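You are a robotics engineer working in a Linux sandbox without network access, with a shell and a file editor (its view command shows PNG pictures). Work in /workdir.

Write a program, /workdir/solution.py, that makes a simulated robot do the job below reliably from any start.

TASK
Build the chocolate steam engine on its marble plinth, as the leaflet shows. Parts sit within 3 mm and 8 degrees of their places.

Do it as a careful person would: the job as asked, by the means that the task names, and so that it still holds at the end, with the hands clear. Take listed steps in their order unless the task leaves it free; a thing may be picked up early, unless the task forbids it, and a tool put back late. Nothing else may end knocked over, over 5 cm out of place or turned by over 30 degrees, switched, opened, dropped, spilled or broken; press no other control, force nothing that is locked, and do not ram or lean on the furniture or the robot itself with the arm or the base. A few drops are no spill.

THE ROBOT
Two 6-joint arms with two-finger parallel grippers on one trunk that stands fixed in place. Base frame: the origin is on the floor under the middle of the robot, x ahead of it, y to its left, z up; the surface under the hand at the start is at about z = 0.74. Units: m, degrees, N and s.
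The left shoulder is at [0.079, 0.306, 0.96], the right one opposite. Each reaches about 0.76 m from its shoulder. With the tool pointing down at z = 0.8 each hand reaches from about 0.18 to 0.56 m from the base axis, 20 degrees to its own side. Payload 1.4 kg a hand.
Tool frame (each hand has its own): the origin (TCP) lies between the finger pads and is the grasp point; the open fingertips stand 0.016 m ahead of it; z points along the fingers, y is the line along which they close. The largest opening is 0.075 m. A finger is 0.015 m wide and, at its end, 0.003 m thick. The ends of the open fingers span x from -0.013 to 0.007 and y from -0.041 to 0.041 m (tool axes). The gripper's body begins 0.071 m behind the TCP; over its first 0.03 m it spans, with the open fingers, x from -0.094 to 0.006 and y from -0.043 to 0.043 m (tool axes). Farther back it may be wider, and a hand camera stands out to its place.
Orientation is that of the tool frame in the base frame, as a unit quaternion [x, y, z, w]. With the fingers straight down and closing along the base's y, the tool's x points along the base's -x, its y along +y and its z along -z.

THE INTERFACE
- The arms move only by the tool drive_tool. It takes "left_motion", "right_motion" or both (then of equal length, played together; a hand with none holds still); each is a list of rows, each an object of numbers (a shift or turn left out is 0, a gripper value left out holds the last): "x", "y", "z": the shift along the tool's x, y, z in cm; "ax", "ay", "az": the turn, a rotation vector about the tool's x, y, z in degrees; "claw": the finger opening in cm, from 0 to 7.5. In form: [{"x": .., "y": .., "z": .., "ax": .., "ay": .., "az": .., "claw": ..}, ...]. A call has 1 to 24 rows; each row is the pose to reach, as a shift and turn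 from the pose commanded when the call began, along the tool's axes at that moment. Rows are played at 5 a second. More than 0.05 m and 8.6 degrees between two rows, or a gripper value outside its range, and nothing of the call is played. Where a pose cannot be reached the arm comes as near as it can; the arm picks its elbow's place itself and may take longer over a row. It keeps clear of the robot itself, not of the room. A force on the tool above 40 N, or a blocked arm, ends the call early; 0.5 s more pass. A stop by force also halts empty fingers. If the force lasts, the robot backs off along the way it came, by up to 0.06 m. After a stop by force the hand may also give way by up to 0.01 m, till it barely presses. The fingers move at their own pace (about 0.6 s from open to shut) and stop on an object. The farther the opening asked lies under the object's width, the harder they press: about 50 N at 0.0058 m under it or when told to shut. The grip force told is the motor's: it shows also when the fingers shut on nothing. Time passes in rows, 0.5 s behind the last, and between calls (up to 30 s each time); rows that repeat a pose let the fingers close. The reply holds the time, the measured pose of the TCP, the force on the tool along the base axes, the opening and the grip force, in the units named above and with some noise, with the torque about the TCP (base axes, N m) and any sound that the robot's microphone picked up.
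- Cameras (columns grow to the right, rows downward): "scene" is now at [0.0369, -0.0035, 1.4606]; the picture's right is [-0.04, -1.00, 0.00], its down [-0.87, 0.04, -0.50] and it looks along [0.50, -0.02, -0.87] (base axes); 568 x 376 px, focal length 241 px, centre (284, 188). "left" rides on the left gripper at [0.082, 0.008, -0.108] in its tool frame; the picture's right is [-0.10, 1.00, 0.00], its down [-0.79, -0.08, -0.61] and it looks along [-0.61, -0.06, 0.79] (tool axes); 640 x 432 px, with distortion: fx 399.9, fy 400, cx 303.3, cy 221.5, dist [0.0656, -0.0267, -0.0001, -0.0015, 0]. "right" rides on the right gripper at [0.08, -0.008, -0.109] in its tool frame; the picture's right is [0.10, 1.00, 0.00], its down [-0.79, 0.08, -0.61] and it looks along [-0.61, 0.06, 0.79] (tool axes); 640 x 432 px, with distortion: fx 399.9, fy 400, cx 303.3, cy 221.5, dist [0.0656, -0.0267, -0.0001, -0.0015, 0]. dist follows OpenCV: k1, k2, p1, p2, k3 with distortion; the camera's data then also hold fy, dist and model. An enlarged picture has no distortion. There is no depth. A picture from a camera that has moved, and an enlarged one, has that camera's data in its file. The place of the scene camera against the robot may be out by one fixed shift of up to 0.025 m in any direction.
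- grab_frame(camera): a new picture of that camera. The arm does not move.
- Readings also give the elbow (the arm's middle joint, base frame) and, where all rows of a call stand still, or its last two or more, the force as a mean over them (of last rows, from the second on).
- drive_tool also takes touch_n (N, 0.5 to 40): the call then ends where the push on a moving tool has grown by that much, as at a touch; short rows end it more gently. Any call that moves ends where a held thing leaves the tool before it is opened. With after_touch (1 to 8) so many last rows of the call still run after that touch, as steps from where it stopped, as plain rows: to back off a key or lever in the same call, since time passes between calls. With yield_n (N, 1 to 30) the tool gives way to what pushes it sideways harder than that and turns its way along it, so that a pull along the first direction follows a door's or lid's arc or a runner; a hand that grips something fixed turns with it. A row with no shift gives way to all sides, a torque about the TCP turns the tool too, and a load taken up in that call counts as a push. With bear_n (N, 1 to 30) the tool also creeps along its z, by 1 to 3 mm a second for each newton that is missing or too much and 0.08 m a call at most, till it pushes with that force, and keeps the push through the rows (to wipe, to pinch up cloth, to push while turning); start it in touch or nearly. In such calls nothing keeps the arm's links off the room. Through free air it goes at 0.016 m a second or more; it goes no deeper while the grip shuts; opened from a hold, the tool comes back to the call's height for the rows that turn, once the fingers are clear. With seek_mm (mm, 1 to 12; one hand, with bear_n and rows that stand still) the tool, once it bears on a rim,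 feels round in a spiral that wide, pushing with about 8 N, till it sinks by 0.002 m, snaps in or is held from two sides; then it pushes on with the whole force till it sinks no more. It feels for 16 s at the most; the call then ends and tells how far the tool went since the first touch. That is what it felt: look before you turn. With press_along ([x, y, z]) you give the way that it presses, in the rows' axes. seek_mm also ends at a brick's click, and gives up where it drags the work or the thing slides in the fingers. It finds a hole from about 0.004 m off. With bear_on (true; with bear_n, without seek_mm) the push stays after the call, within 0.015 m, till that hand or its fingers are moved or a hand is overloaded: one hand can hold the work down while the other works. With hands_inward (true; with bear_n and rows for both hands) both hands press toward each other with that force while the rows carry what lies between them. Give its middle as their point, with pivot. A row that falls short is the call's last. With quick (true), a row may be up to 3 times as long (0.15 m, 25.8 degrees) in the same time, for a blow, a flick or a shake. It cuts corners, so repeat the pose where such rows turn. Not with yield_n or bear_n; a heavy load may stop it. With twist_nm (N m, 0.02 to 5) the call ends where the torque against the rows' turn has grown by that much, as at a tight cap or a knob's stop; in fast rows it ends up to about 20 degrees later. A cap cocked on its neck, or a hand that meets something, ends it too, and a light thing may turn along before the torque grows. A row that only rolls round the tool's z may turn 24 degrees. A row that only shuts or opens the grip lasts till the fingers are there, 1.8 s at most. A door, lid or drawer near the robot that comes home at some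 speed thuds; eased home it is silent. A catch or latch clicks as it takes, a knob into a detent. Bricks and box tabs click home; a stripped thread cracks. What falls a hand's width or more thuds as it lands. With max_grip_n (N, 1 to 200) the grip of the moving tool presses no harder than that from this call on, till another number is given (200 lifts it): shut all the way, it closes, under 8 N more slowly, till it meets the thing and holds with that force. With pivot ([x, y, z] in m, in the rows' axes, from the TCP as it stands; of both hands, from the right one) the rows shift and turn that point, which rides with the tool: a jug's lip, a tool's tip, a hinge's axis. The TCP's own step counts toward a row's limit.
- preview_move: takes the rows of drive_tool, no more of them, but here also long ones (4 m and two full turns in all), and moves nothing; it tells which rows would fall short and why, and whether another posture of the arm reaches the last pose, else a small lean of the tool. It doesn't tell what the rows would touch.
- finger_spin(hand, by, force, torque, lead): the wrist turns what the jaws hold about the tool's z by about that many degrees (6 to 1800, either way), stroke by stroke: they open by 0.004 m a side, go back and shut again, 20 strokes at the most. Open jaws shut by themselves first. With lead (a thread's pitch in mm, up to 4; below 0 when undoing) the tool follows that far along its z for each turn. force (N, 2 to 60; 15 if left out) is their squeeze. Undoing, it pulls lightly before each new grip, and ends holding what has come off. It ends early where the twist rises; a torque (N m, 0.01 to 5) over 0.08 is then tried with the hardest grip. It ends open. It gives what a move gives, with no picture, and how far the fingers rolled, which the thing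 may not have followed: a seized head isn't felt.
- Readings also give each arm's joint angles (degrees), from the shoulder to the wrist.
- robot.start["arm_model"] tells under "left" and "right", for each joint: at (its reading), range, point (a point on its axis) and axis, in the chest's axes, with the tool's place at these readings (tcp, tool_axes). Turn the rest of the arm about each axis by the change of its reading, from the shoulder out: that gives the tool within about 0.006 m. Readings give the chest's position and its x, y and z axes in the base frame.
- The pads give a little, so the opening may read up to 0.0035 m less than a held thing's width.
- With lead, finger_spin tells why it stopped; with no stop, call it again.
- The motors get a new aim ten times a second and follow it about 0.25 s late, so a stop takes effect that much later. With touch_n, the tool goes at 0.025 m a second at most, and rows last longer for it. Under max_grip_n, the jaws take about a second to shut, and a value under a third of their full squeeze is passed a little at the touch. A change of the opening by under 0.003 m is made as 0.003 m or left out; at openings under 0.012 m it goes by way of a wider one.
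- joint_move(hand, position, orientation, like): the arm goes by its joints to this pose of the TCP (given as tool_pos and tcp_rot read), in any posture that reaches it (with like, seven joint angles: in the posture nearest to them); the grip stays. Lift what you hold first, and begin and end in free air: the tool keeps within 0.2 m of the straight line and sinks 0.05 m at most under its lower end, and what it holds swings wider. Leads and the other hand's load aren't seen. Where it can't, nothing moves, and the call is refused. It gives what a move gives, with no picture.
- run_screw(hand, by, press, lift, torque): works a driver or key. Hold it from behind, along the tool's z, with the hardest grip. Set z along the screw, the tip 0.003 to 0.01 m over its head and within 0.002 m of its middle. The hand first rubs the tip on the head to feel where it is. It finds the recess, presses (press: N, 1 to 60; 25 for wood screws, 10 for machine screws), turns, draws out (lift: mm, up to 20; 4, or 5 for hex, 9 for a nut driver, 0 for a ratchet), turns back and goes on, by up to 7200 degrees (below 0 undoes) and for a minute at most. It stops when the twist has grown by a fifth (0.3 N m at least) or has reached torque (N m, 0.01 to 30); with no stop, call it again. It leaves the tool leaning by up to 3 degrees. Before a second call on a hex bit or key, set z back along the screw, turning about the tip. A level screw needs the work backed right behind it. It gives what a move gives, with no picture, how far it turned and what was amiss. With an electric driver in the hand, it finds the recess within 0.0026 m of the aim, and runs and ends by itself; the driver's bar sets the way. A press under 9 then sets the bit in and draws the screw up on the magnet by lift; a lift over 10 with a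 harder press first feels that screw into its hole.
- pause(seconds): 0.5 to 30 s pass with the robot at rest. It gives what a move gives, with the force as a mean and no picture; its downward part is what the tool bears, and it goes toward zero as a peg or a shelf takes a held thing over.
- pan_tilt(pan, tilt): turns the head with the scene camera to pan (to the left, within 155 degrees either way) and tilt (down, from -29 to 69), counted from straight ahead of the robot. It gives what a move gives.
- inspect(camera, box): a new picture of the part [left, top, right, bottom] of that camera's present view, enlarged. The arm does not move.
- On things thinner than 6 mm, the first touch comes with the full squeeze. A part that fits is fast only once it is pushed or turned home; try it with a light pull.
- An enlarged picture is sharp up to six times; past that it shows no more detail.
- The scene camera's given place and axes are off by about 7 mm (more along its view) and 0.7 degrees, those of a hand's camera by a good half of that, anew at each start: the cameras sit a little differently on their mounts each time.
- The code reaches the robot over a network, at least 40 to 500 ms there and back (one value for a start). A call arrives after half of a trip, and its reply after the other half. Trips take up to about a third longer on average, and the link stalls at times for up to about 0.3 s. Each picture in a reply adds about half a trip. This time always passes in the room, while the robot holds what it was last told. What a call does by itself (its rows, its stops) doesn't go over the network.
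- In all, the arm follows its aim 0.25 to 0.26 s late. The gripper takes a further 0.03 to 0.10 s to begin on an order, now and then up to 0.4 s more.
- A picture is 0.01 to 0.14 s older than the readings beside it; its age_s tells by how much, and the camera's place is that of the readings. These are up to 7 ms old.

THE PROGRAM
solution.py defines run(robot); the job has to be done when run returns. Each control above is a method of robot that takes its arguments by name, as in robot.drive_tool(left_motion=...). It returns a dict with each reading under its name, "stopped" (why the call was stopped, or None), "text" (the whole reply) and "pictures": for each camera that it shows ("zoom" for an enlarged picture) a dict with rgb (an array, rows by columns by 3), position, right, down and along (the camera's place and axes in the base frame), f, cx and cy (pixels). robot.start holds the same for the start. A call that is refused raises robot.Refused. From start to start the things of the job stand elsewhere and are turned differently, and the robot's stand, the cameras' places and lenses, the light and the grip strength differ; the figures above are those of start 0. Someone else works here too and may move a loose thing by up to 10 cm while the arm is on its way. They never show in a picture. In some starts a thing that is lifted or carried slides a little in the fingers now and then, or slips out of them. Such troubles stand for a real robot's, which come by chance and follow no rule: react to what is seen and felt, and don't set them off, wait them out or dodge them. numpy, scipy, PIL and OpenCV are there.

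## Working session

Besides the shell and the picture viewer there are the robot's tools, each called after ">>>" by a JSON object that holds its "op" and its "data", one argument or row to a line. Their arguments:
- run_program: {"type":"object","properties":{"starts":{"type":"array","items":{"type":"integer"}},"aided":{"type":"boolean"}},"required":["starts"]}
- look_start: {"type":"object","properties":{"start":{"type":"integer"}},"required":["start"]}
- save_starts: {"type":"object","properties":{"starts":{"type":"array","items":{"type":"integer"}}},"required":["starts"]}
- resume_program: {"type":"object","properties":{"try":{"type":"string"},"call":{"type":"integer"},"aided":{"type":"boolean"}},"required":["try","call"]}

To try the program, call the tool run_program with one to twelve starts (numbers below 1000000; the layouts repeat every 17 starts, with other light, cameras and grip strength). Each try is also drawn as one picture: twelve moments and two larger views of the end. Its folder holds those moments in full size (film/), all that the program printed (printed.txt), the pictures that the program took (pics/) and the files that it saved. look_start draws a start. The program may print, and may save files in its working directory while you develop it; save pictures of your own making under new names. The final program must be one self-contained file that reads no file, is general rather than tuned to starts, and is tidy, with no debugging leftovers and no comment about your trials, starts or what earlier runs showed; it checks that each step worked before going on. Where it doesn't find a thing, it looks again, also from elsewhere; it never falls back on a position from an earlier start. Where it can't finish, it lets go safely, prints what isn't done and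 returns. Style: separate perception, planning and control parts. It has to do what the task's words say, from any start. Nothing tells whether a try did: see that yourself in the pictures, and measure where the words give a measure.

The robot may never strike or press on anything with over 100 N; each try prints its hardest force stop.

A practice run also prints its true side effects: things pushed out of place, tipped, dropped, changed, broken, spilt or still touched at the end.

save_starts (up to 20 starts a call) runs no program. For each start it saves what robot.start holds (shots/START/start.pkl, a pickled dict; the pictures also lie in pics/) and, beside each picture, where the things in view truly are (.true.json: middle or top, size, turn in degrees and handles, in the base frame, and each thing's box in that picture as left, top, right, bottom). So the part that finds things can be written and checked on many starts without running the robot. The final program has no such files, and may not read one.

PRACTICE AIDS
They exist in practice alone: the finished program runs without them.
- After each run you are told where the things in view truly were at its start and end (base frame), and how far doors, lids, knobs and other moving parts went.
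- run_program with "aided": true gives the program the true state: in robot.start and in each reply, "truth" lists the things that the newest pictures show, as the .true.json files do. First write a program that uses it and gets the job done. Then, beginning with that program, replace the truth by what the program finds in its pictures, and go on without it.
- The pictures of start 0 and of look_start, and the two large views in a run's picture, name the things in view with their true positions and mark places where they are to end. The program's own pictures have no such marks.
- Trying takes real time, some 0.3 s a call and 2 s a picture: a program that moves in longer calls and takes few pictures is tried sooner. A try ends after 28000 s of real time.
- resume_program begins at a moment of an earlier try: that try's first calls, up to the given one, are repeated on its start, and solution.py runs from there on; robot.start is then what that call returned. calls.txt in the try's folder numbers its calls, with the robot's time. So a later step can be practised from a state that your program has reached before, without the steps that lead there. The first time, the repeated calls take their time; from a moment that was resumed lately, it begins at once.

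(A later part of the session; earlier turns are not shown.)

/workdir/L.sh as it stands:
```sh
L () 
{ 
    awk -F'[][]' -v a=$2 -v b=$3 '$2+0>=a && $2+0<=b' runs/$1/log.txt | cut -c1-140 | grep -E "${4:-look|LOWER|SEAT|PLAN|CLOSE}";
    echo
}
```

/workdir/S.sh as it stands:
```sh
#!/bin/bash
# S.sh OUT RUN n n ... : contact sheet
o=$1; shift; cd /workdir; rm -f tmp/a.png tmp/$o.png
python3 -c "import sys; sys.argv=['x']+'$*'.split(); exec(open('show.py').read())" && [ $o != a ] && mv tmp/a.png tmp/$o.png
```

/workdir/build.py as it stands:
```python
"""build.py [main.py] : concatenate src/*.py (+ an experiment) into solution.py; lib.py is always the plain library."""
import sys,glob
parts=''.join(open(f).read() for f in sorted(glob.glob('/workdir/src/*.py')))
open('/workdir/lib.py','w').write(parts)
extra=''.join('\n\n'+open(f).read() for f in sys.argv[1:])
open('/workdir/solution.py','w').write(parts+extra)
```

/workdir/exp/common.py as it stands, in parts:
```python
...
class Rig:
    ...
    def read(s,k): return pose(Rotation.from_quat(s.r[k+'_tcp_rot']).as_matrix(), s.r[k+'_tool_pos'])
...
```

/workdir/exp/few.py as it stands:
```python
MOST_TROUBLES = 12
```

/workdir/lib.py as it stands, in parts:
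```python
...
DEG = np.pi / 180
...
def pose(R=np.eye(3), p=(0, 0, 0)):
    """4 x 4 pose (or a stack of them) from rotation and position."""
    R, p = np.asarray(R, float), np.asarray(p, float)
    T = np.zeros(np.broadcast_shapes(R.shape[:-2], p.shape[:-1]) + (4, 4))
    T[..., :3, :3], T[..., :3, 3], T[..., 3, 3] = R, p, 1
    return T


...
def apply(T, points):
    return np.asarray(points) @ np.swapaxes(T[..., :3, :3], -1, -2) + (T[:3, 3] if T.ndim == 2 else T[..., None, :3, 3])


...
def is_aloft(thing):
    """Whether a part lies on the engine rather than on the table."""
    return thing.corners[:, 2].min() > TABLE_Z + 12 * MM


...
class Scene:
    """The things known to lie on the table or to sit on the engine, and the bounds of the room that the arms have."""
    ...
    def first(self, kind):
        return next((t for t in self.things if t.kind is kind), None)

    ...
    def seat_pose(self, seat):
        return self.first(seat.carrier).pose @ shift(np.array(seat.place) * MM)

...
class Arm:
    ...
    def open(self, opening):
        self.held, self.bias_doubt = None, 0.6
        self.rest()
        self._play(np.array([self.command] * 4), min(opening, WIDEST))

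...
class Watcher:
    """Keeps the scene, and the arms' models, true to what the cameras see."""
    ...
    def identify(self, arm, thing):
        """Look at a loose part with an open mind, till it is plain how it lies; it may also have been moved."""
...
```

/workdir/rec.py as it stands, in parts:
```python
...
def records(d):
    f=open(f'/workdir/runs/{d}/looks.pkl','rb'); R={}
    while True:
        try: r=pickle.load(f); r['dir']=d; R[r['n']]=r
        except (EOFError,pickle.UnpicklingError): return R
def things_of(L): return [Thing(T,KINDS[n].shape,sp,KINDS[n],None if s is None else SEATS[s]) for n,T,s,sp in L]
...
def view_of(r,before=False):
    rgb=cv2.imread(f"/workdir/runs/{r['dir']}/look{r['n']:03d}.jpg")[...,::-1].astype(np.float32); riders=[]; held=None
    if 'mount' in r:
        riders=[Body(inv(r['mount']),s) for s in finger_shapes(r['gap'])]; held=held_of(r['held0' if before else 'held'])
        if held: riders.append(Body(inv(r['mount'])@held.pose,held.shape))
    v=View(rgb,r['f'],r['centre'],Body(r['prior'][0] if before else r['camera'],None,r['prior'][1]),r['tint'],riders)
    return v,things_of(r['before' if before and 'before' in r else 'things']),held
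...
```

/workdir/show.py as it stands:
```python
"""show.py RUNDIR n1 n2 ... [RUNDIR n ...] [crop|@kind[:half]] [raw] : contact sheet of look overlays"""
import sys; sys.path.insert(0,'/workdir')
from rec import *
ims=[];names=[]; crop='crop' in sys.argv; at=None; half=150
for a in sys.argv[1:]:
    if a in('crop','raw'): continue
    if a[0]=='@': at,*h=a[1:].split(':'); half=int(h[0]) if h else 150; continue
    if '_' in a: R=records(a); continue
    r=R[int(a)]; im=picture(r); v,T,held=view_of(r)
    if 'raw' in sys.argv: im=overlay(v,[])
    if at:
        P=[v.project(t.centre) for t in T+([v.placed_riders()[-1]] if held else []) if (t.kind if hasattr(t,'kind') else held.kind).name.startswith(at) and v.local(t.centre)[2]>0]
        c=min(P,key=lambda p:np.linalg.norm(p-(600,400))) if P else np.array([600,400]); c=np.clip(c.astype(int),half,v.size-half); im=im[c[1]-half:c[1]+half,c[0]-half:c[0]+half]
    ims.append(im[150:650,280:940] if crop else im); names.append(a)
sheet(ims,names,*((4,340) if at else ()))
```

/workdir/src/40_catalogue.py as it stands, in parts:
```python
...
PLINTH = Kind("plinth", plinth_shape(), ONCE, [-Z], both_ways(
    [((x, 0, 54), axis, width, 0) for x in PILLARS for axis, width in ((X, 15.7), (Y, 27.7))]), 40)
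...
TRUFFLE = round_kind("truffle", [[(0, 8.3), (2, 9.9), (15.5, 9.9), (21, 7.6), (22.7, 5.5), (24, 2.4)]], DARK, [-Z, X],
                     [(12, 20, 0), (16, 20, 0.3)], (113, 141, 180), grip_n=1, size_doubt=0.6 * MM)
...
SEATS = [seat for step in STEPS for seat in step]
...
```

>>> {"op": "resume_program", "data": {
  "try": "042_start73",
  "call": 245,
  "aided": true
}}

```text
start 73: the program ran to its end; ended at 458 s after 90 calls; force stops 0; side effects: none; picture: runs/044_start73/film.png
truly, at the start (base frame, m): marble track plinth middle [0.497, -0.054, 0.774], turned -92.0 degrees; chocolate wheelset middle [0.337, 0.015, 0.757], turned -161.0 degrees; chocolate wheelset middle [0.417, 0.128, 0.76], turned -81.0 degrees; chocolate wheelset middle [0.36, 0.334, 0.763], turned -173.0 degrees; chocolate footplate middle [0.607, 0.436, 0.754], turned -8.0 degrees; chocolate boiler middle [0.639, 0.309, 0.772], turned 146.0 degrees; chocolate funnel middle [0.401, -0.391, 0.764], turned 41.0 degrees; steam dome middle [0.385, -0.052, 0.751], turned 143.0 degrees; sand dome middle [0.459, -0.256, 0.754], turned 17.0 degrees; chocolate cab middle [0.637, -0.141, 0.768], turned -92.0 degrees; cab roof middle [0.613, 0.044, 0.749], turned -8.0 degrees; coal bunker middle [0.596, -0.353, 0.758], turned 33.0 degrees; coal truffle middle [0.54, -0.471, 0.758], turned -77.0 degrees; coal truffle middle [0.549, -0.525, 0.758], turned 173.0 degrees; parts board middle [0.494, 0.281, 0.745], turned -77.0 degrees; parts board middle [0.469, -0.381, 0.743], turned -108.0 degrees
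truly, at the end (base frame, m): marble track plinth middle [0.497, -0.054, 0.774], turned -92.0 degrees; chocolate wheelset middle [0.495, -0.109, 0.782], turned -92.0 degrees; chocolate wheelset middle [0.5, 0.001, 0.782], turned 88.0 degrees; chocolate wheelset middle [0.497, -0.046, 0.782], turned 88.0 degrees; chocolate footplate middle [0.498, -0.05, 0.81], turned -92.0 degrees; chocolate boiler middle [0.639, 0.309, 0.772], turned 146.0 degrees; steam dome middle [0.385, -0.052, 0.751], turned 143.0 degrees; sand dome middle [0.459, -0.256, 0.754], turned 17.0 degrees; chocolate cab middle [0.637, -0.141, 0.768], turned -92.0 degrees; cab roof middle [0.613, 0.044, 0.749], turned -8.0 degrees; leaflet middle [0.825, -0.14, 0.873], turned -83.0 degrees; parts board middle [0.469, -0.381, 0.743], turned -108.0 degrees; parts board middle [0.494, 0.281, 0.745], turned -77.0 degrees
Traceback (most recent call last):
  File "solution.py", line 3195, in run
    try: _run(robot)
         ~~~~^^^^^^^
  File "solution.py", line 3073, in run
    Builder(robot).build()
    ~~~~~~~~~~~~~~~~~~~~^^
  File "solution.py", line 3062, in build
    self.advance()
    ~~~~~~~~~~~~^^
  File "solution.py", line 3088, in <lambda>
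    old=getattr(cls,name); setattr(cls,name,lambda *a,**k:f(old,*a,**k))
                                                          ~^^^^^^^^^^^^
  File "solution.py", line 3267, in _
    if self.scene.first(FOOTPLATE) and self.scene.first(FOOTPLATE).seat: raise SystemExit
                                                                         ^^^^^^^^^^^^^^^^
SystemExit
```

```bash
cd /workdir && cut -c1-150 runs/044_start73/log.txt | grep -vE "line miss|settle|travel" | head -48
```

```text
[   2] INSPECT
[   7] look1 d=0.0mm 0.0deg sup 0.00 NO FIT 
[  10] look2 d=1.8mm 0.3deg sup 0.83 boar:0.22/132 
[  10] verdict wheelset 0.64 (0.99, 32) [-0.6 -0.1 -0.] 0
[  10] verdict wheelset 0.6 (0.89, 30) [0.3 0.2 0.] 0
[  10] verdict wheelset 0.82 (0.94, 41) [-0.5 -1.1 -0.] 0
[  14] look3 d=0.7mm 0.1deg sup 0.93 boil:0.52/28 
[  14] verdict wheelset 0.64 (0.96, 32) [-0.5 -0.2 0.] 0
[  14] verdict wheelset 0.0 (0.92, 17) False False
[  14] verdict wheelset 0.58 (0.99, 29) [-0.5 -1.2 -0.] 0
[  18] look4 d=1.2mm 0.4deg sup 0.88  
[  18] verdict wheelset 0.0 (0.92, 23) False False
[  18] verdict wheelset 0.0 (0.93, 16) False False
[  18] verdict wheelset 0.0 (0.0, 0) False False
[  21] look5 d=0.1mm 0.0deg sup 0.89  
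[  21] verdict wheelset 0.0 (0.93, 16) False False
[  25] look6 d=1.9mm 0.1deg sup 0.95  
[  25] verdict wheelset 0.62 (0.97, 31) [0.9 0.4 -0.] 1
[  25] SEATED True wheelset [0.9 0.4 -0.] 1.1
[  25] LEFT TRUE wheelset [1.1 1. 0.5] t30 believed [0.9 0.4 -0.]
[  25] PLAN footplate (493,-43,805) 23^ yaw-92 -> r cost 1.3/0 w54 seat3 (498,-62,810) 15v yaw-92 from (488,-62,813) 28v yaw-86 0s
[  29] look7 d=0.3mm 0.2deg sup 0.92  
[  34] look8 d=1.1mm 0.2deg sup 0.79 boar:0.01/58 
[  38] look9 d=0.7mm 0.2deg sup 0.93  
[  43] look10 d=2.3mm 0.2deg sup 0.91  
[  43] identified footplate [-0.5 -0.9 2.5] 1.1 views 4
[  47] look11 d=0.9mm 0.1deg sup 0.92  
[  51] look12 d=0.3mm 0.1deg sup 0.93  
[  57] look13 d=1.1mm 0.1deg sup 0.92  
[  60] CLOSE gap 53.1 F 23.9 moved [-0.4 0.6 -0.5]
[  64] look14 d=0.8mm 0.1deg sup 0.93  held 0.93/487 [-0.7 0. -0.1 0.1 -0.1 0.4]
[  64] PLAN footplate in hand -> r cost 0.2/0 w54 seat3 (498,-61,810) 15v yaw-92 0s
[  68] look15 d=0.7mm 0.1deg sup 0.89  held 0.98/486 [-0. -0. -0.2 0. -0.1 -0.]
[  68] engine edges 20.0
[  72] look16 d=2.1mm 0.3deg sup 0.91  held 0.97/449 [-0. 0. 0. 0. 0. -0.]
[  78] look17 d=0.6mm 0.1deg sup 0.89  held 0.99/491 [-0.1 0. 0.2 0. -0. -0.]
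[  78] engine edges 41.0
[  83] look18 d=0.5mm 0.1deg sup 0.92  held 0.99/485 [0. -0. -0. 0.1 -0.1 -0.]
[  83] engine edges 50.0
[  83] LOWERED True [-0.4 0.3 0.5] 0.3
[  83] HELD TRUE footplate [-0.9 0.8 0.5] t0 believed [-0.4 0.3 0.5]
[  85] OPEN 71.1 gap 71.0 moved [-0. -0.3 0.7]
[  89] look19 d=1.2mm 0.2deg sup 0.94  
[  89] SEATED True footplate [0.3 0.2 0.3] 0.0
[  89] LEFT TRUE footplate [0.1 0.9 0.5] t0 believed [0.3 0.2 0.3]
[  89] CRASH Traceback (most recent call last): File "solution.py", line 3195, in run try: _run(robot) ~~~~^^^^^^^ File "solution.py", line 3073, in r
[  89] DRIFTS whe 0.7 whe 0.9 whe 0.8 foo 0.4
[  89] END open ['boiler', 'bunker', 'cab', 'lamp', 'funnel', 'steam dome', 'sand dome', 'truffle', 'truffle', 'roof'] cpu 16
```

```bash
cd /workdir && python3 build.py && . ./L.sh && L 042_start38 1071 1104 "look|ident|PLAN" && ./S.sh b 042_start38 @truffle:45 181 182 183 184 186 187 188 189 190
```

```text
[1081] PLAN truffle (653,134,826) 12^ yaw4 -> l cost 13.9/7 w20 seat11 (647,140,852) 40v yaw124 from (649,141,853) 40v yaw163 7s
[1088] look186 d=1.6mm 0.2deg sup 0.92  
[1093] look187 d=1.2mm 0.5deg sup 0.91  
[1098] look188 d=1.8mm 0.3deg sup 0.92  
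[1103] look189 d=0.8mm 0.3deg sup 0.89  
[1103] identified truffle [6.8 -6.1 -7.7] 157.4 views 4
[1103] PLAN truffle (658,134,841) 24v yaw-12 -> None 10s
```

View /workdir/tmp/b.png

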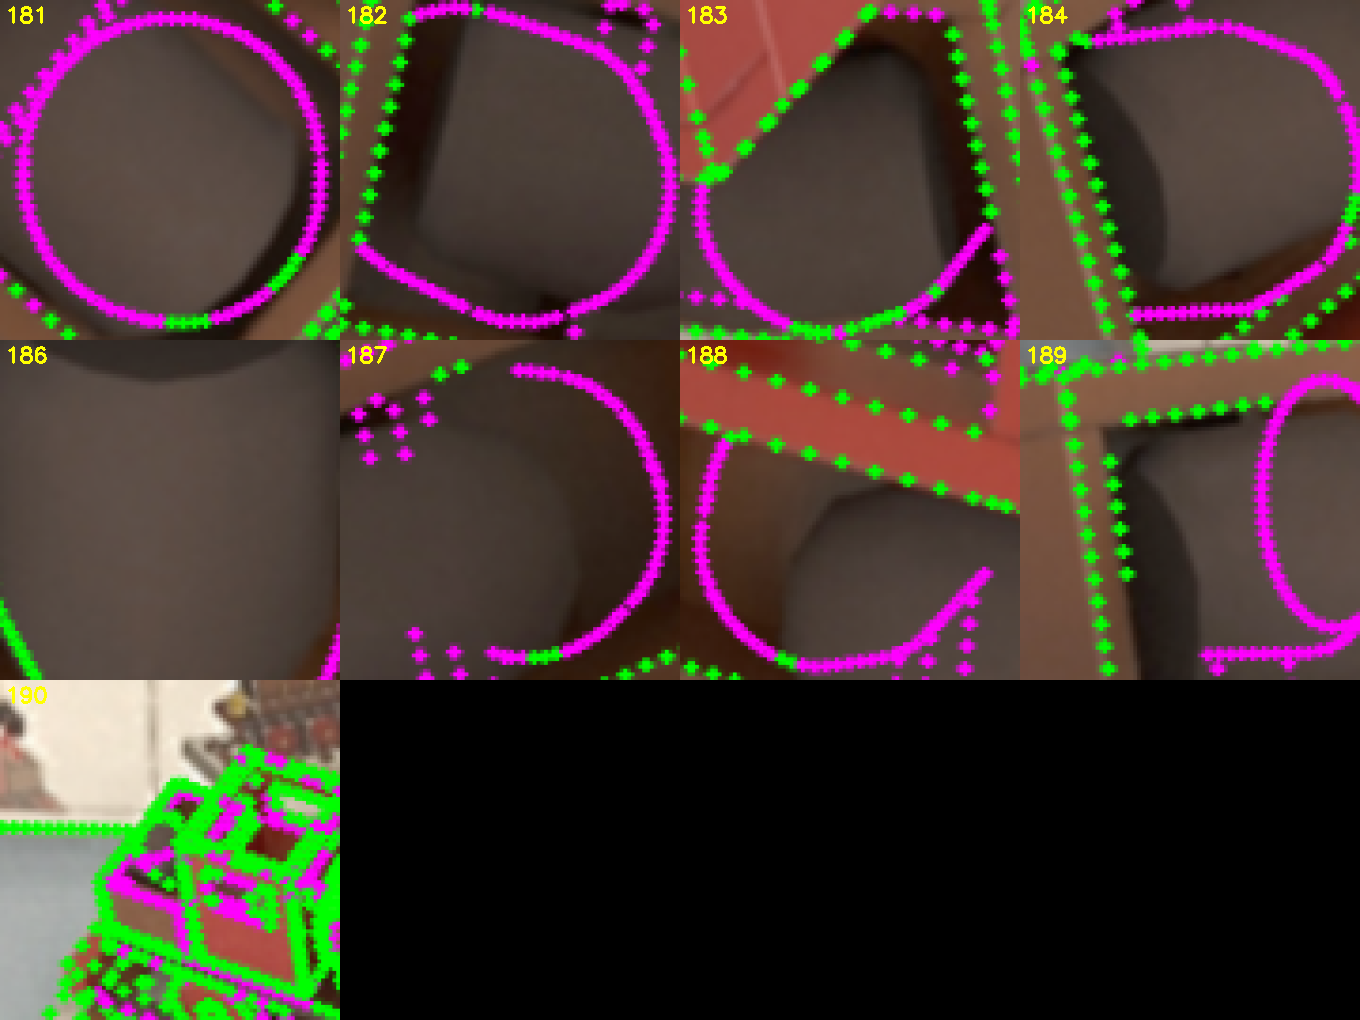

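```bash
cd /workdir && cat > tmp/ident.py <<'E'
import sys; sys.path.insert(0,'/workdir')
from rec import *
def ident(d,ns,true,seat=11):
    R=records(d); v,T,_=view_of(R[ns[0]]); sc=Scene(); sc.things=T; thing=[t for t in things_of(R[ns[0]]['before']) if t.kind is TRUFFLE and is_aloft(t) and not t.seat][0]
    sc.things=[t for t in T if not (t.kind is TRUFFLE and is_aloft(t) and not t.seat)]+[thing]; P=sc.first(PLINTH).pose[:3,:3].T; c0=apply(sc.seat_pose(SEATS[seat]),TRUFFLE.shape.centre)
    def s(t): return f'{(P@(t.centre-c0)*1e3).round(1)} t{np.arccos(t.pose[2,2])/DEG:.0f} ax{(P@t.pose[:3,2]).round(1)}'
    W=Watcher(sc,None,[]); 
    def views(arm,th):
        for n in ns:
            v=view_of(R[n])[0]; yield v; print('  after',n,s(thing))
    W.look_round=views; t0=time.time(); print('start',s(thing)); W.identify(None,thing); print('END',s(thing),'TRUE',true,round(time.time()-t0)); return sc,thing
E
cat > tmp/t.py <<'E'
exec(open('tmp/ident.py').read())
ident('042_start38',[186,187,188,189],'[1.4 -6.1 1.] t64')
E
python3 -c "exec(open('tmp/t.py').read())"; grep -n "^BUNKER" -B1 -A6 src/40_catalogue.py | cut -c1-160;  grep -n "def all_ways_down" -A22 src/40_catalogue.py | cut -c1-150
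```

```text
start [ 3.1 -1.5  3.5] t12 ax[ 0.2 -0.   1. ]
  after 186 [ 2.4 -3.   3. ] t76 ax[-0.1 -1.   0.2]
  after 187 [ 4.1 -3.7  5.6] t67 ax[-0.  -0.9  0.4]
  after 188 [ 1.2 -5.2  2.5] t63 ax[-0.1 -0.9  0.5]
  after 189 [ 2.1 -4.4  1.8] t64 ax[-0.1 -0.9  0.4]
END [ 2.4 -4.1  1.2] t67 ax[-0.  -0.9  0.4] TRUE [1.4 -6.1 1.] t64 4
183-           + [((19.2, s * 14, 52), t * X, 3.8, 4) for s in BOTH for t in BOTH], 12, 0.3)
184:BUNKER = Kind("bunker", bunker_shape(), TWICE, [-Z, Z, X, Y], box_pinches(32.1, 53.1, [(12, 0), (18, 0.3)]), 12, 0.2)
185-ROOF = Kind("roof", roof_shape(), TWICE, [-Z, Z, X],
186-            [((0, y, z), X, 48, (y / 12) ** 2) for y, z in ((0, 12.5), (-12, 12), (12, 12), (-20, 11), (20, 11))]
187-            + [((x, 0, 9), Y, 54, 1 + (x / 14) ** 2) for x in (0, -18, 18)], 12, 0.25)
188-FUNNEL = round_kind("funnel", [[(0, 8.9), (22, 8.9)], [(22, 8.9), (31.5, 12.65), (37.1, 13.05)]], DARK,
189-                    [-Z, Z, (1, 0, -0.125)], [(33, 25.8, 0), (12, 17.8, 0)])
190-STEAM_DOME = round_kind("steam dome", [[(0, 11.5), (12.75, 11.5), (18.1, 9.5), (20.65, 6.3), (22, 1.8)]], GOLD,
120:    def all_ways_down(self):
121-        """Directions all round, no two of which are close or, by the part's symmetry, alike."""
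122-        ways = [*self.downs]
123-        for way in unit(np.array([w for w in itertools.product(range(-4, 5), repeat=3) if any(w)], float)):
124-            if (self.symmetries[:, :3, :3] @ way @ unit(np.array(ways)).T).max() < np.cos(20 * DEG):
125-                ways.append(way)
126-        return ways
127-
128-    def rests(self, downs, step):
129-        """For each way down, its poses of rest over the origin of a level floor, at distinct headings a step apart."""
130-        for down in downs:
131-            R = turn_between(down, -Z)
132-            middle = R @ self.shape.centre
133-            rest = pose(R, [-middle[0], -middle[1], -(self.shape.corners @ R[2]).min()])
134-            keeps_level = np.sum(self.symmetries[:, :3, :3] @ R[2] @ R[2] > 0.999)
135-            yield pose(rot(np.arange(0, 2 * np.pi / keeps_level - 1e-6, step)[:, None] * Z)) @ rest
136-
137-
138-def both_ways(pinches):
139-    return [(point, s * axis, width, cost) for point, axis, width, cost in pinches for s in BOTH]
140-
141-
142-def round_peg(point, width, cost):
```

```bash
cd /workdir && echo /workdir/runs/042_start38/state1081.pkl > tmp/resume.txt; ls runs/042_start38/state1081.pkl; python3 build.py exp/dbg.py exp/few.py exp/resume.py
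```

```text
runs/042_start38/state1081.pkl
```

>>> {"op": "resume_program", "data": {
  "try": "042_start38",
  "call": 1081,
  "aided": true
}}

```text
start 38: the program ran to its end; ended at 2428 s after 466 calls; force stops 1, the hardest at 40 N; side effects: none; picture: runs/045_start38/film.png
truly, at the start (base frame, m): marble track plinth middle [0.641, 0.089, 0.774], turned 89.0 degrees; chocolate wheelset middle [0.499, 0.217, 0.757], turned 42.0 degrees; chocolate wheelset middle [0.537, 0.122, 0.757], turned -152.0 degrees; chocolate wheelset middle [0.328, 0.295, 0.757], turned -167.0 degrees; chocolate footplate middle [0.701, 0.398, 0.755], turned -15.0 degrees; chocolate boiler middle [0.35, 0.119, 0.768], turned -125.0 degrees; chocolate funnel middle [0.466, -0.253, 0.764], turned -95.0 degrees; steam dome middle [0.459, -0.152, 0.757], turned 118.0 degrees; sand dome middle [0.594, -0.092, 0.754], turned 176.0 degrees; chocolate lamp middle [0.418, -0.211, 0.75], turned 103.0 degrees; chocolate cab middle [0.514, -0.348, 0.774], turned 106.0 degrees; cab roof middle [0.66, 0.521, 0.755], turned 147.0 degrees; coal bunker middle [0.739, -0.251, 0.755], turned 114.0 degrees; coal truffle middle [0.499, 0.178, 0.752], turned -170.0 degrees; coal truffle middle [0.549, -0.253, 0.758], turned 42.0 degrees; parts board middle [0.591, 0.405, 0.745], turned -87.0 degrees
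truly, at the end (base frame, m): marble track plinth middle [0.619, 0.069, 0.774], turned 65.0 degrees; chocolate wheelset middle [0.643, 0.12, 0.782], turned 65.0 degrees; chocolate wheelset middle [0.595, 0.018, 0.782], turned -115.0 degrees; chocolate wheelset middle [0.616, 0.062, 0.782], turned -116.0 degrees; chocolate footplate middle [0.618, 0.065, 0.81], turned 66.0 degrees; chocolate boiler middle [0.606, 0.037, 0.838], turned 67.0 degrees; chocolate funnel middle [0.594, 0.007, 0.876], turned -55.0 degrees; steam dome middle [0.606, 0.035, 0.869], turned 127.0 degrees; sand dome middle [0.617, 0.062, 0.866], turned 168.0 degrees; chocolate cab middle [0.635, 0.103, 0.838], turned -114.0 degrees; cab roof middle [0.66, 0.521, 0.755], turned 147.0 degrees; coal bunker middle [0.65, 0.141, 0.822], turned -114.0 degrees; coal truffle middle [0.641, 0.147, 0.834], turned -111.0 degrees; coal truffle middle [0.661, 0.135, 0.835], turned 125.0 degrees
Trouble: there is no way to take the truffle to its place.
Trouble: there is no way to take the truffle to its place.
Trouble: the truffle is out of reach.
Trouble: the truffle is out of reach.
Trouble: the truffle is out of reach.
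Trouble: the truffle is out of reach.
Trouble: the truffle is out of reach.
Trouble: the truffle is out of reach.
Trouble: the truffle is out of reach.
Trouble: the truffle is out of reach.
Trouble: the truffle is out of reach.
Trouble: the truffle is out of reach.
Not in place: truffle, roof.
```

```bash
cd /workdir && cut -c1-140 runs/045_start38/log.txt | grep -vE "line miss|settle|travel|look[0-9]|verdict|FROM|SURVEY|FORGOT|ENGINE" | head -50
```

```text
[   2] PLAN truffle (653,134,826) 12^ yaw4 -> l cost 13.9/7 w20 seat11 (647,140,852) 40v yaw124 from (649,141,853) 40v yaw163 7s
[  22] identified truffle [4.1 -2.8 -3.3] 61.8 views 4
[  22] PLAN truffle (649,138,829) 63^ yaw21 -> None 14s
[  22] TROUBLE there is no way to take the truffle to its place
[  33] PLAN truffle (649,138,829) 63^ yaw21 -> l cost 29.9/6 w20 table (289,187,759) 9v yaw120 from (654,136,842) 37v yaw153 17s
[  53] identified truffle [-0.3 -4.2 0.] 0.6 views 4
[  53] PLAN truffle (649,134,829) 63^ yaw21 -> None 13s
[  53] TROUBLE there is no way to take the truffle to its place
[  63] PLAN truffle (649,134,829) 63^ yaw21 -> None 13s
[  63] PLAN truffle (556,-275,746) 1^ yaw-0 -> r cost 14.7/0 w20 table (411,14,761) 5v yaw150 from (556,-276,767) 4v yaw90 4s
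[  69] identified truffle [-0.6 4.8 -0.1] 1.2 views 1
[  83] CLOSE gap 18.0 F 2.5 moved [0.4 -0.4 -0.5]
[  87] PLAN truffle in hand -> r cost 13.9/0 w20 table (410,14,762) 4v yaw150 4s
[ 102] OPEN 31.0 gap 31.2 moved [0.1 -0.1 1.2]
[ 106] identified truffle [-0.4 -1.1 0.] 1.1 views 1
[ 106] PLAN truffle (649,134,829) 63^ yaw21 -> None 16s
[ 106] PLAN truffle (410,13,740) 1^ yaw60 -> l cost 11.8/2 w20 seat12 (667,124,852) 45v yaw140 from (405,20,766) 44v yaw119 1s
[ 113] identified truffle [0.8 -2.4 -0.6] 5.9 views 1
[ 124] CLOSE gap 18.4 F 2.9 moved [-0. 0.2 0.1]
[ 128] PLAN truffle in hand -> l cost 7.4/0 w20 seat12 (667,124,852) 42v yaw140 0s
[ 132] NARROW [6. 0. 0.] 27 12
[ 172] PRESS -2.5 went [-2.3 0.8 -8.] F=[2. -1. 1.]
[ 177] LOWERED True [-0.8 -1.3 -0.6] 0.6
[ 177] HELD TRUE truffle [0.1 0.2 2.9] t10 believed [-0.8 -1.3 2.4]
[ 179] OPEN 25.0 gap 25.2 moved [-0.2 -0.7 0.9]
[ 183] SEATED True truffle [-0.8 0.6 0.] 0.5
[ 183] LEFT TRUE truffle [-0.9 -0.3 -0.] t0 believed [-0.8 0.6 0.]
[ 183] PLAN truffle (646,132,830) 66^ yaw27 -> None 12s
[ 201] identified truffle [-6. 3.4 -2.] 20.3 views 4
[ 201] PLAN truffle (639,137,832) 87^ yaw58 -> None 8s
[ 201] TROUBLE the truffle is out of reach
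[ 211] STRAIGHTEN bunker [0.2 2.7 -0.] 2.7
[ 220] SLIDE bunker None
[ 220] STRAIGHTENED bunker [0.1 2.9 -0.] 2.9
[ 220] STRAIGHTEN truffle [-0.5 2.4 -0.] 2.5
[ 230] SLIDE truffle None
[ 230] STRAIGHTENED truffle [-0.7 2.3 -0.] 2.4
[ 230] PLAN truffle (639,137,832) 87^ yaw59 -> None 9s
[ 248] identified truffle [1.2 -1.2 0.1] 1.8 views 4
[ 248] PLAN truffle (640,136,832) 85^ yaw55 -> None 8s
[ 248] TROUBLE the truffle is out of reach
[ 258] PLAN truffle (640,136,832) 85^ yaw55 -> None 8s
[ 275] identified truffle [-0.3 0.1 0.1] 1.3 views 4
[ 275] PLAN truffle (640,136,832) 86^ yaw58 -> None 8s
[ 275] TROUBLE the truffle is out of reach
[ 285] PLAN truffle (640,136,832) 86^ yaw58 -> None 8s
[ 302] identified truffle [0.6 0.1 -0.3] 2.9 views 4
[ 302] PLAN truffle (640,136,832) 86^ yaw60 -> None 8s
[ 302] TROUBLE the truffle is out of reach
[ 312] PLAN truffle (640,136,832) 86^ yaw60 -> None 8s
```

```bash
cd /workdir && python3 build.py exp/dbg.py exp/few.py
```

```text
(no output)
```

>>> {"op": "run_program", "data": {
  "starts": [38,57,62,63,64,71,55,90],
  "aided": true
}}

```text
start 38: the program ran to its end; ended at 2132 s after 1578 calls; force stops 2, the hardest at 40 N; side effects: none; picture: runs/046_start38/film.png
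truly, at the start (base frame, m): marble track plinth middle [0.641, 0.089, 0.774], turned 89.0 degrees; chocolate wheelset middle [0.499, 0.217, 0.757], turned 42.0 degrees; chocolate wheelset middle [0.537, 0.122, 0.757], turned -152.0 degrees; chocolate wheelset middle [0.328, 0.295, 0.757], turned -167.0 degrees; chocolate footplate middle [0.701, 0.398, 0.755], turned -15.0 degrees; chocolate boiler middle [0.35, 0.119, 0.768], turned -125.0 degrees; chocolate funnel middle [0.466, -0.253, 0.764], turned -95.0 degrees; steam dome middle [0.459, -0.152, 0.757], turned 118.0 degrees; sand dome middle [0.594, -0.092, 0.754], turned 176.0 degrees; chocolate lamp middle [0.418, -0.211, 0.75], turned 103.0 degrees; chocolate cab middle [0.514, -0.348, 0.774], turned 106.0 degrees; cab roof middle [0.66, 0.521, 0.755], turned 147.0 degrees; coal bunker middle [0.739, -0.251, 0.755], turned 114.0 degrees; coal truffle middle [0.499, 0.178, 0.752], turned -170.0 degrees; coal truffle middle [0.549, -0.253, 0.758], turned 42.0 degrees; parts board middle [0.591, 0.405, 0.745], turned -87.0 degrees
truly, at the end (base frame, m): marble track plinth middle [0.621, 0.069, 0.774], turned 65.0 degrees; chocolate wheelset middle [0.644, 0.121, 0.782], turned 65.0 degrees; chocolate wheelset middle [0.597, 0.018, 0.782], turned -116.0 degrees; chocolate wheelset middle [0.618, 0.062, 0.782], turned -114.0 degrees; chocolate footplate middle [0.619, 0.065, 0.81], turned 65.0 degrees; chocolate boiler middle [0.607, 0.037, 0.838], turned 65.0 degrees; chocolate funnel middle [0.594, 0.008, 0.876], turned -89.0 degrees; steam dome middle [0.606, 0.035, 0.869], turned 125.0 degrees; chocolate cab middle [0.638, 0.103, 0.838], turned -115.0 degrees; cab roof middle [0.638, 0.103,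 0.869], turned 65.0 degrees; coal bunker middle [0.655, 0.139, 0.822], turned -115.0 degrees; coal truffle middle [0.667, 0.133, 0.835], turned 92.0 degrees; coal truffle middle [0.643, 0.145, 0.835], turned 15.0 degrees
Trouble: the footplate has slipped out of the fingers.
Trouble: the boiler has slipped out of the fingers.
Trouble: the left arm doesn't get where it should.
Trouble: the left arm doesn't get where it should.
Trouble: the left arm was stopped: stopped in row 4 (left hand): the force on the tool passed its limit at 40 N (the readings are from after the stop); the commanded pose is now the measured one.
Trouble: the left arm was stopped: stopped in row 6 (left hand): the force on the tool passed its limit at 40 N (the readings are from after the stop); the commanded pose is now the measured one.
Trouble: the funnel doesn't sit in its place.
The engine is built.

start 57: the program ran to its end; ended at 1254 s after 935 calls; force stops 0; side effects: none; picture: runs/046_start57/film.png
truly, at the start (base frame, m): marble track plinth middle [0.472, 0.061, 0.774], turned -6.0 degrees; chocolate wheelset middle [0.294, 0.486, 0.757], turned -156.0 degrees; chocolate wheelset middle [0.483, 0.19, 0.76], turned -170.0 degrees; chocolate wheelset middle [0.355, 0.205, 0.757], turned 105.0 degrees; chocolate footplate middle [0.53, 0.349, 0.755], turned -90.0 degrees; chocolate boiler middle [0.388, 0.337, 0.772], turned 110.0 degrees; chocolate funnel middle [0.623, -0.223, 0.764], turned -159.0 degrees; steam dome middle [0.427, -0.407, 0.751], turned 54.0 degrees; sand dome middle [0.448, -0.354, 0.749], turned -169.0 degrees; chocolate lamp middle [0.415, -0.209, 0.756], turned 80.0 degrees; chocolate cab middle [0.549, -0.047, 0.773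], turned -76.0 degrees; cab roof middle [0.717, 0.47, 0.749], turned -118.0 degrees; coal bunker middle [0.491, -0.258, 0.758], turned -164.0 degrees; coal truffle middle [0.521, -0.125, 0.758], turned -60.0 degrees; coal truffle middle [0.535, -0.376, 0.752], turned -14.0 degrees; parts board middle [0.53, 0.345, 0.745], turned -90.0 degrees
truly, at the end (base frame, m): marble track plinth middle [0.472, 0.061, 0.774], turned -6.0 degrees; chocolate wheelset middle [0.464, 0.062, 0.782], turned 174.0 degrees; chocolate wheelset middle [0.415, 0.067, 0.782], turned 174.0 degrees; chocolate wheelset middle [0.528, 0.056, 0.782], turned 174.0 degrees; chocolate footplate middle [0.467, 0.062, 0.81], turned -5.0 degrees; chocolate boiler middle [0.436, 0.064, 0.838], turned -5.0 degrees; chocolate funnel middle [0.405, 0.067, 0.876], turned 106.0 degrees; sand dome middle [0.463, 0.062, 0.866], turned -21.0 degrees; chocolate lamp middle [0.378, 0.07, 0.82], turned -91.0 degrees; chocolate cab middle [0.51, 0.058, 0.838], turned 175.0 degrees; cab roof middle [0.51, 0.057, 0.869], turned 175.0 degrees; coal bunker middle [0.55, 0.054, 0.822], turned -5.0 degrees; coal truffle middle [0.55, 0.043, 0.835], turned -96.0 degrees; coal truffle middle [0.551, 0.067, 0.835], turned 161.0 degrees
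Trouble: the fingers have not closed squarely on the roof.
The engine is built.

start 62: the program ran to its end; ended at 1194 s after 913 calls; force stops 0; side effects: none; picture: runs/046_start62/film.png
truly, at the start (base frame, m): marble track plinth middle [0.399, 0.14, 0.774], turned -121.0 degrees; chocolate wheelset middle [0.309, 0.476, 0.757], turned -120.0 degrees; chocolate wheelset middle [0.631, 0.397, 0.763], turned 81.0 degrees; chocolate wheelset middle [0.633, 0.227, 0.757], turned 157.0 degrees; chocolate footplate middle [0.533, 0.436, 0.755], turned -91.0 degrees; chocolate boiler middle [0.688, 0.514, 0.772], turned 157.0 degrees; chocolate funnel middle [0.47, -0.151, 0.764], turned -169.0 degrees; sand dome middle [0.335, -0.13, 0.748], turned -164.0 degrees; chocolate lamp middle [0.345, -0.054, 0.75], turned 158.0 degrees; chocolate cab middle [0.54, -0.129, 0.774], turned -102.0 degrees; cab roof middle [0.708, 0.361, 0.749], turned -166.0 degrees; coal bunker middle [0.406, -0.198, 0.758], turned -88.0 degrees; coal truffle middle [0.382, -0.079, 0.749], turned 83.0 degrees; coal truffle middle [0.585, 0.042, 0.752], turned 55.0 degrees; parts board middle [0.533, 0.432, 0.745], turned -91.0 degrees; parts board middle [0.53, -0.145, 0.743], turned -90.0 degrees
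truly, at the end (base frame, m): marble track plinth middle [0.399, 0.14, 0.774], turned -121.0 degrees; chocolate wheelset middle [0.428, 0.189, 0.782], turned 59.0 degrees; chocolate wheelset middle [0.404, 0.146, 0.782], turned 58.0 degrees; chocolate wheelset middle [0.37, 0.092, 0.782], turned -122.0 degrees; chocolate footplate middle [0.402, 0.144, 0.81], turned -121.0 degrees; chocolate boiler middle [0.417, 0.169, 0.838], turned -121.0 degrees; chocolate funnel middle [0.434, 0.196, 0.876], turned -156.0 degrees; steam dome middle [0.418, 0.171, 0.869], turned -11.0 degrees; sand dome middle [0.403, 0.145, 0.866], turned -147.0 degrees; chocolate cab middle [0.379, 0.107, 0.838], turned -121.0 degrees; cab roof middle [0.378, 0.108, 0.869], turned -121.0 degrees; coal bunker middle [0.358, 0.072, 0.822], turned -121.0 degrees; coal truffle middle [0.347, 0.079, 0.835], turned -51.0 degrees; coal truffle middle [0.369, 0.066, 0.835], turned 128.0 degrees
The engine is built.

start 63: the program ran to its end; ended at 1190 s after 835 calls; force stops 0; side effects: none; picture: runs/046_start63/film.png
truly, at the start (base frame, m): marble track plinth middle [0.355, 0.141, 0.774], turned -96.0 degrees; chocolate wheelset middle [0.466, 0.627, 0.757], turned -146.0 degrees; chocolate wheelset middle [0.632, 0.316, 0.76], turned -151.0 degrees; chocolate wheelset middle [0.393, 0.577, 0.76], turned 94.0 degrees; chocolate footplate middle [0.662, 0.477, 0.755], turned 11.0 degrees; chocolate boiler middle [0.334, 0.351, 0.768], turned -122.0 degrees; chocolate funnel middle [0.525, -0.05, 0.764], turned -123.0 degrees; steam dome middle [0.403, -0.106, 0.757], turned -87.0 degrees; sand dome middle [0.461, -0.031, 0.749], turned 176.0 degrees;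 chocolate lamp middle [0.506, -0.204, 0.756], turned 0.0 degrees; chocolate cab middle [0.511, 0.092, 0.768], turned 52.0 degrees; cab roof middle [0.608, 0.167, 0.749], turned 112.0 degrees; coal bunker middle [0.522, -0.284, 0.758], turned -89.0 degrees; coal truffle middle [0.353, -0.269, 0.758], turned -37.0 degrees; parts board middle [0.462, -0.185, 0.743], turned -88.0 degrees; parts board middle [0.53, 0.445, 0.745], turned -90.0 degrees
truly, at the end (base frame, m): marble track plinth middle [0.355, 0.141, 0.774], turned -96.0 degrees; chocolate wheelset middle [0.356, 0.149, 0.782], turned -95.0 degrees; chocolate wheelset middle [0.36, 0.198, 0.782], turned 84.0 degrees; chocolate wheelset middle [0.349, 0.086, 0.782], turned -96.0 degrees; chocolate footplate middle [0.355, 0.146, 0.81], turned -96.0 degrees; chocolate boiler middle [0.359, 0.176, 0.838], turned -96.0 degrees; chocolate funnel middle [0.361, 0.208, 0.876], turned -68.0 degrees; steam dome middle [0.358, 0.178, 0.869], turned 148.0 degrees; sand dome middle [0.355, 0.149, 0.866], turned 130.0 degrees; chocolate cab middle [0.352, 0.103, 0.838], turned -96.0 degrees; cab roof middle [0.353, 0.103, 0.869], turned 84.0 degrees; coal bunker middle [0.347, 0.063, 0.822], turned -96.0 degrees; coal truffle middle [0.336, 0.064, 0.835], turned -92.0 degrees; coal truffle middle [0.359, 0.062, 0.835], turned -86.0 degrees
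The engine is built.

start 64: the program ran to its end; ended at 1742 s after 1051 calls; force stops 0; side effects: none; picture: runs/046_start64/film.png
truly, at the start (base frame, m): marble track plinth middle [0.382, 0.053, 0.774], turned -4.0 degrees; chocolate wheelset middle [0.362, 0.506, 0.757], turned 59.0 degrees; chocolate wheelset middle [0.521, 0.217, 0.76], turned -29.0 degrees; chocolate wheelset middle [0.721, 0.374, 0.757], turned -65.0 degrees; chocolate footplate middle [0.295, 0.272, 0.749], turned 80.0 degrees; chocolate boiler middle [0.536, 0.395, 0.774], turned -21.0 degrees; chocolate funnel middle [0.509, -0.272, 0.764], turned 129.0 degrees; steam dome middle [0.646, 0.047, 0.751], turned -159.0 degrees; sand dome middle [0.493, -0.38, 0.754], turned -51.0 degrees; chocolate lamp middle [0.473, -0.165, 0.756], turned -4.0 degrees; chocolate cab middle [0.398, -0.323, 0.774], turned -44.0 degrees; cab roof middle [0.61, 0.133, 0.749], turned -71.0 degrees; coal bunker middle [0.65, -0.415, 0.755], turned -31.0 degrees; coal truffle middle [0.428, -0.374, 0.758], turned 143.0 degrees; coal truffle middle [0.72, -0.191, 0.752], turned -31.0 degrees; parts board middle [0.53, 0.345, 0.745], turned -90.0 degrees
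truly, at the end (base frame, m): marble track plinth middle [0.382, 0.053, 0.774], turned -4.0 degrees; chocolate wheelset middle [0.374, 0.053, 0.782], turned -4.0 degrees; chocolate wheelset middle [0.438, 0.049, 0.782], turned -4.0 degrees; chocolate wheelset middle [0.326, 0.056, 0.782], turned 176.0 degrees; chocolate footplate middle [0.379, 0.053, 0.81], turned -4.0 degrees; chocolate boiler middle [0.35, 0.054, 0.838], turned -4.0 degrees; chocolate funnel middle [0.318, 0.056, 0.876], turned -5.0 degrees; steam dome middle [0.348, 0.054, 0.869], turned -108.0 degrees; sand dome middle [0.377, 0.052, 0.866], turned 51.0 degrees; chocolate lamp middle [0.29, 0.058, 0.82], turned -114.0 degrees; chocolate cab middle [0.422, 0.049, 0.838], turned -4.0 degrees; cab roof middle [0.422, 0.049, 0.869], turned -4.0 degrees; coal bunker middle [0.462, 0.047, 0.822], turned -4.0 degrees; coal truffle middle [0.462, 0.036, 0.835], turned 70.0 degrees; coal truffle middle [0.462, 0.059, 0.835], turned -20.0 degrees
Trouble: the steam dome has slipped out of the fingers.
The engine is built.

start 71: the program ran to its end; ended at 1283 s after 993 calls; force stops 0; side effects: none; picture: runs/046_start71/film.png
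truly, at the start (base frame, m): marble track plinth middle [0.401, 0.135, 0.774], turned 7.0 degrees; chocolate wheelset middle [0.489, 0.493, 0.763], turned 154.0 degrees; chocolate wheelset middle [0.485, 0.263, 0.76], turned 144.0 degrees; chocolate wheelset middle [0.684, 0.2, 0.757], turned -56.0 degrees; chocolate footplate middle [0.58, 0.399, 0.755], turned -90.0 degrees; chocolate boiler middle [0.687, 0.098, 0.768], turned 169.0 degrees; chocolate funnel middle [0.353, 0.023, 0.758], turned -106.0 degrees; steam dome middle [0.592, -0.097, 0.757], turned 77.0 degrees; sand dome middle [0.552, -0.016, 0.748], turned -136.0 degrees; chocolate cab middle [0.585, 0.085, 0.768], turned -46.0 degrees; cab roof middle [0.52, 0.577, 0.749], turned 123.0 degrees; coal bunker middle [0.492, -0.089, 0.756], turned -171.0 degrees; coal truffle middle [0.508, 0.018, 0.752], turned 10.0 degrees; coal truffle middle [0.555, -0.184, 0.758], turned -164.0 degrees; parts board middle [0.58, 0.395, 0.745], turned -90.0 degrees; parts board middle [0.574, -0.225, 0.743], turned -78.0 degrees
truly, at the end (base frame, m): marble track plinth middle [0.401, 0.135, 0.774], turned 7.0 degrees; chocolate wheelset middle [0.346, 0.127, 0.782], turned -173.0 degrees; chocolate wheelset middle [0.394, 0.134, 0.782], turned -173.0 degrees; chocolate wheelset middle [0.456, 0.142, 0.782], turned 7.0 degrees; chocolate footplate middle [0.397, 0.134, 0.81], turned 8.0 degrees; chocolate boiler middle [0.367, 0.13, 0.838], turned 7.0 degrees; chocolate funnel middle [0.336, 0.125, 0.876], turned -56.0 degrees; steam dome middle [0.365, 0.129, 0.869], turned -127.0 degrees; sand dome middle [0.393, 0.133, 0.866], turned -100.0 degrees; chocolate lamp middle [0.309, 0.122, 0.82], turned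 -55.0 degrees; chocolate cab middle [0.439, 0.14, 0.838], turned 8.0 degrees; cab roof middle [0.439, 0.14, 0.869], turned 8.0 degrees; coal bunker middle [0.479, 0.146, 0.822], turned -172.0 degrees; coal truffle middle [0.478, 0.157, 0.835], turned -165.0 degrees; coal truffle middle [0.481, 0.135, 0.835], turned 158.0 degrees
Trouble: the wheelset has slipped out of the fingers.
The engine is built.

start 55: the program ran to its end; ended at 2595 s after 1366 calls; force stops 1, the hardest at 40 N; side effects: loco coal0 broken; picture: runs/046_start55/film.png
truly, at the start (base frame, m): marble track plinth middle [0.641, 0.089, 0.774], turned 89.0 degrees; chocolate wheelset middle [0.499, 0.217, 0.757], turned 42.0 degrees; chocolate wheelset middle [0.537, 0.122, 0.757], turned -152.0 degrees; chocolate wheelset middle [0.328, 0.295, 0.757], turned -167.0 degrees; chocolate footplate middle [0.701, 0.398, 0.755], turned -15.0 degrees; chocolate boiler middle [0.35, 0.119, 0.768], turned -125.0 degrees; chocolate funnel middle [0.466, -0.253, 0.764], turned -95.0 degrees; steam dome middle [0.459, -0.152, 0.757], turned 118.0 degrees; sand dome middle [0.594, -0.092, 0.754], turned 176.0 degrees; chocolate lamp middle [0.418, -0.211, 0.75], turned 103.0 degrees; chocolate cab middle [0.514, -0.348, 0.774], turned 106.0 degrees; cab roof middle [0.66, 0.521, 0.755], turned 147.0 degrees; coal bunker middle [0.739, -0.251, 0.755], turned 114.0 degrees; coal truffle middle [0.499, 0.178, 0.752], turned -170.0 degrees; coal truffle middle [0.549, -0.253, 0.758], turned 42.0 degrees; parts board middle [0.588, -0.22, 0.743], turned -85.0 degrees
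truly, at the end (base frame, m): marble track plinth middle [0.62, 0.076, 0.774], turned 66.0 degrees; chocolate wheelset middle [0.642, 0.128, 0.782], turned 66.0 degrees; chocolate wheelset middle [0.597, 0.025, 0.782], turned -114.0 degrees; chocolate wheelset middle [0.617, 0.069, 0.782], turned -114.0 degrees; chocolate footplate middle [0.618, 0.071, 0.81], turned 66.0 degrees; chocolate boiler middle [0.606, 0.045, 0.838], turned 66.0 degrees; chocolate funnel middle [0.592, 0.015, 0.876], turned -73.0 degrees; steam dome middle [0.605, 0.043, 0.869], turned 126.0 degrees; sand dome middle [0.617, 0.069, 0.866], turned -157.0 degrees; chocolate lamp middle [0.582, -0.01, 0.82], turned 140.0 degrees; chocolate cab middle [0.637, 0.109, 0.838], turned -114.0 degrees; cab roof middle [0.637, 0.109, 0.869], turned 66.0 degrees; coal bunker middle [0.653, 0.147, 0.822], turned 67.0 degrees; coal truffle middle [0.64, 0.152, 0.835], turned 37.0 degrees; coal truffle middle [0.662, 0.142, 0.835], turned -14.0 degrees
Trouble: the engine is not where it was.
Trouble: the sand dome has moved.
Trouble: the left arm was stopped: stopped in row 3 (left hand): the force on the tool passed its limit at 40 N (the readings are from after the stop); the commanded pose is now the measured one.
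Trouble: the left arm was stopped: stopped in row 5 (left hand): the force on the tool changed by as much as was asked; the commanded pose now lies on the row's line, as far along as the tool got.
The engine is built.

start 90: the program ran to its end; ended at 1441 s after 961 calls; force stops 0; side effects: none; picture: runs/046_start90/film.png
truly, at the start (base frame, m): marble track plinth middle [0.497, -0.054, 0.774], turned -92.0 degrees; chocolate wheelset middle [0.337, 0.015, 0.757], turned -161.0 degrees; chocolate wheelset middle [0.417, 0.128, 0.76], turned -81.0 degrees; chocolate wheelset middle [0.36, 0.334, 0.763], turned -173.0 degrees; chocolate footplate middle [0.607, 0.436, 0.754], turned -8.0 degrees; chocolate boiler middle [0.639, 0.309, 0.772], turned 146.0 degrees; chocolate funnel middle [0.401, -0.391, 0.764], turned 41.0 degrees; steam dome middle [0.385, -0.052, 0.751], turned 143.0 degrees; sand dome middle [0.459, -0.256, 0.754], turned 17.0 degrees; chocolate lamp middle [0.528, -0.268, 0.756], turned -126.0 degrees; chocolate cab middle [0.637, -0.141, 0.768], turned -92.0 degrees; cab roof middle [0.613, 0.044, 0.749], turned -8.0 degrees; coal bunker middle [0.596, -0.353, 0.758], turned 33.0 degrees; coal truffle middle [0.54, -0.471, 0.758], turned -77.0 degrees; coal truffle middle [0.549, -0.525, 0.758], turned 173.0 degrees; parts board middle [0.469, -0.381, 0.743], turned -108.0 degrees
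truly, at the end (base frame, m): marble track plinth middle [0.497, -0.054, 0.774], turned -92.0 degrees; chocolate wheelset middle [0.494, -0.109, 0.782], turned -92.0 degrees; chocolate wheelset middle [0.499, 0.001, 0.782], turned -92.0 degrees; chocolate wheelset middle [0.497, -0.047, 0.782], turned 87.0 degrees; chocolate footplate middle [0.497, -0.049, 0.81], turned -93.0 degrees; chocolate boiler middle [0.498, -0.02, 0.838], turned -93.0 degrees; chocolate funnel middle [0.5, 0.012, 0.876], turned 97.0 degrees; steam dome middle [0.499, -0.018, 0.869], turned -131.0 degrees; sand dome middle [0.497, -0.047, 0.866], turned 73.0 degrees; chocolate cab middle [0.495, -0.092, 0.838], turned -93.0 degrees; cab roof middle [0.496, -0.091, 0.869], turned 87.0 degrees; coal bunker middle [0.493, -0.132, 0.822], turned 87.0 degrees; coal truffle middle [0.482, -0.132, 0.835], turned 118.0 degrees; coal truffle middle [0.505, -0.133, 0.835], turned -11.0 degrees
The engine is built.
```

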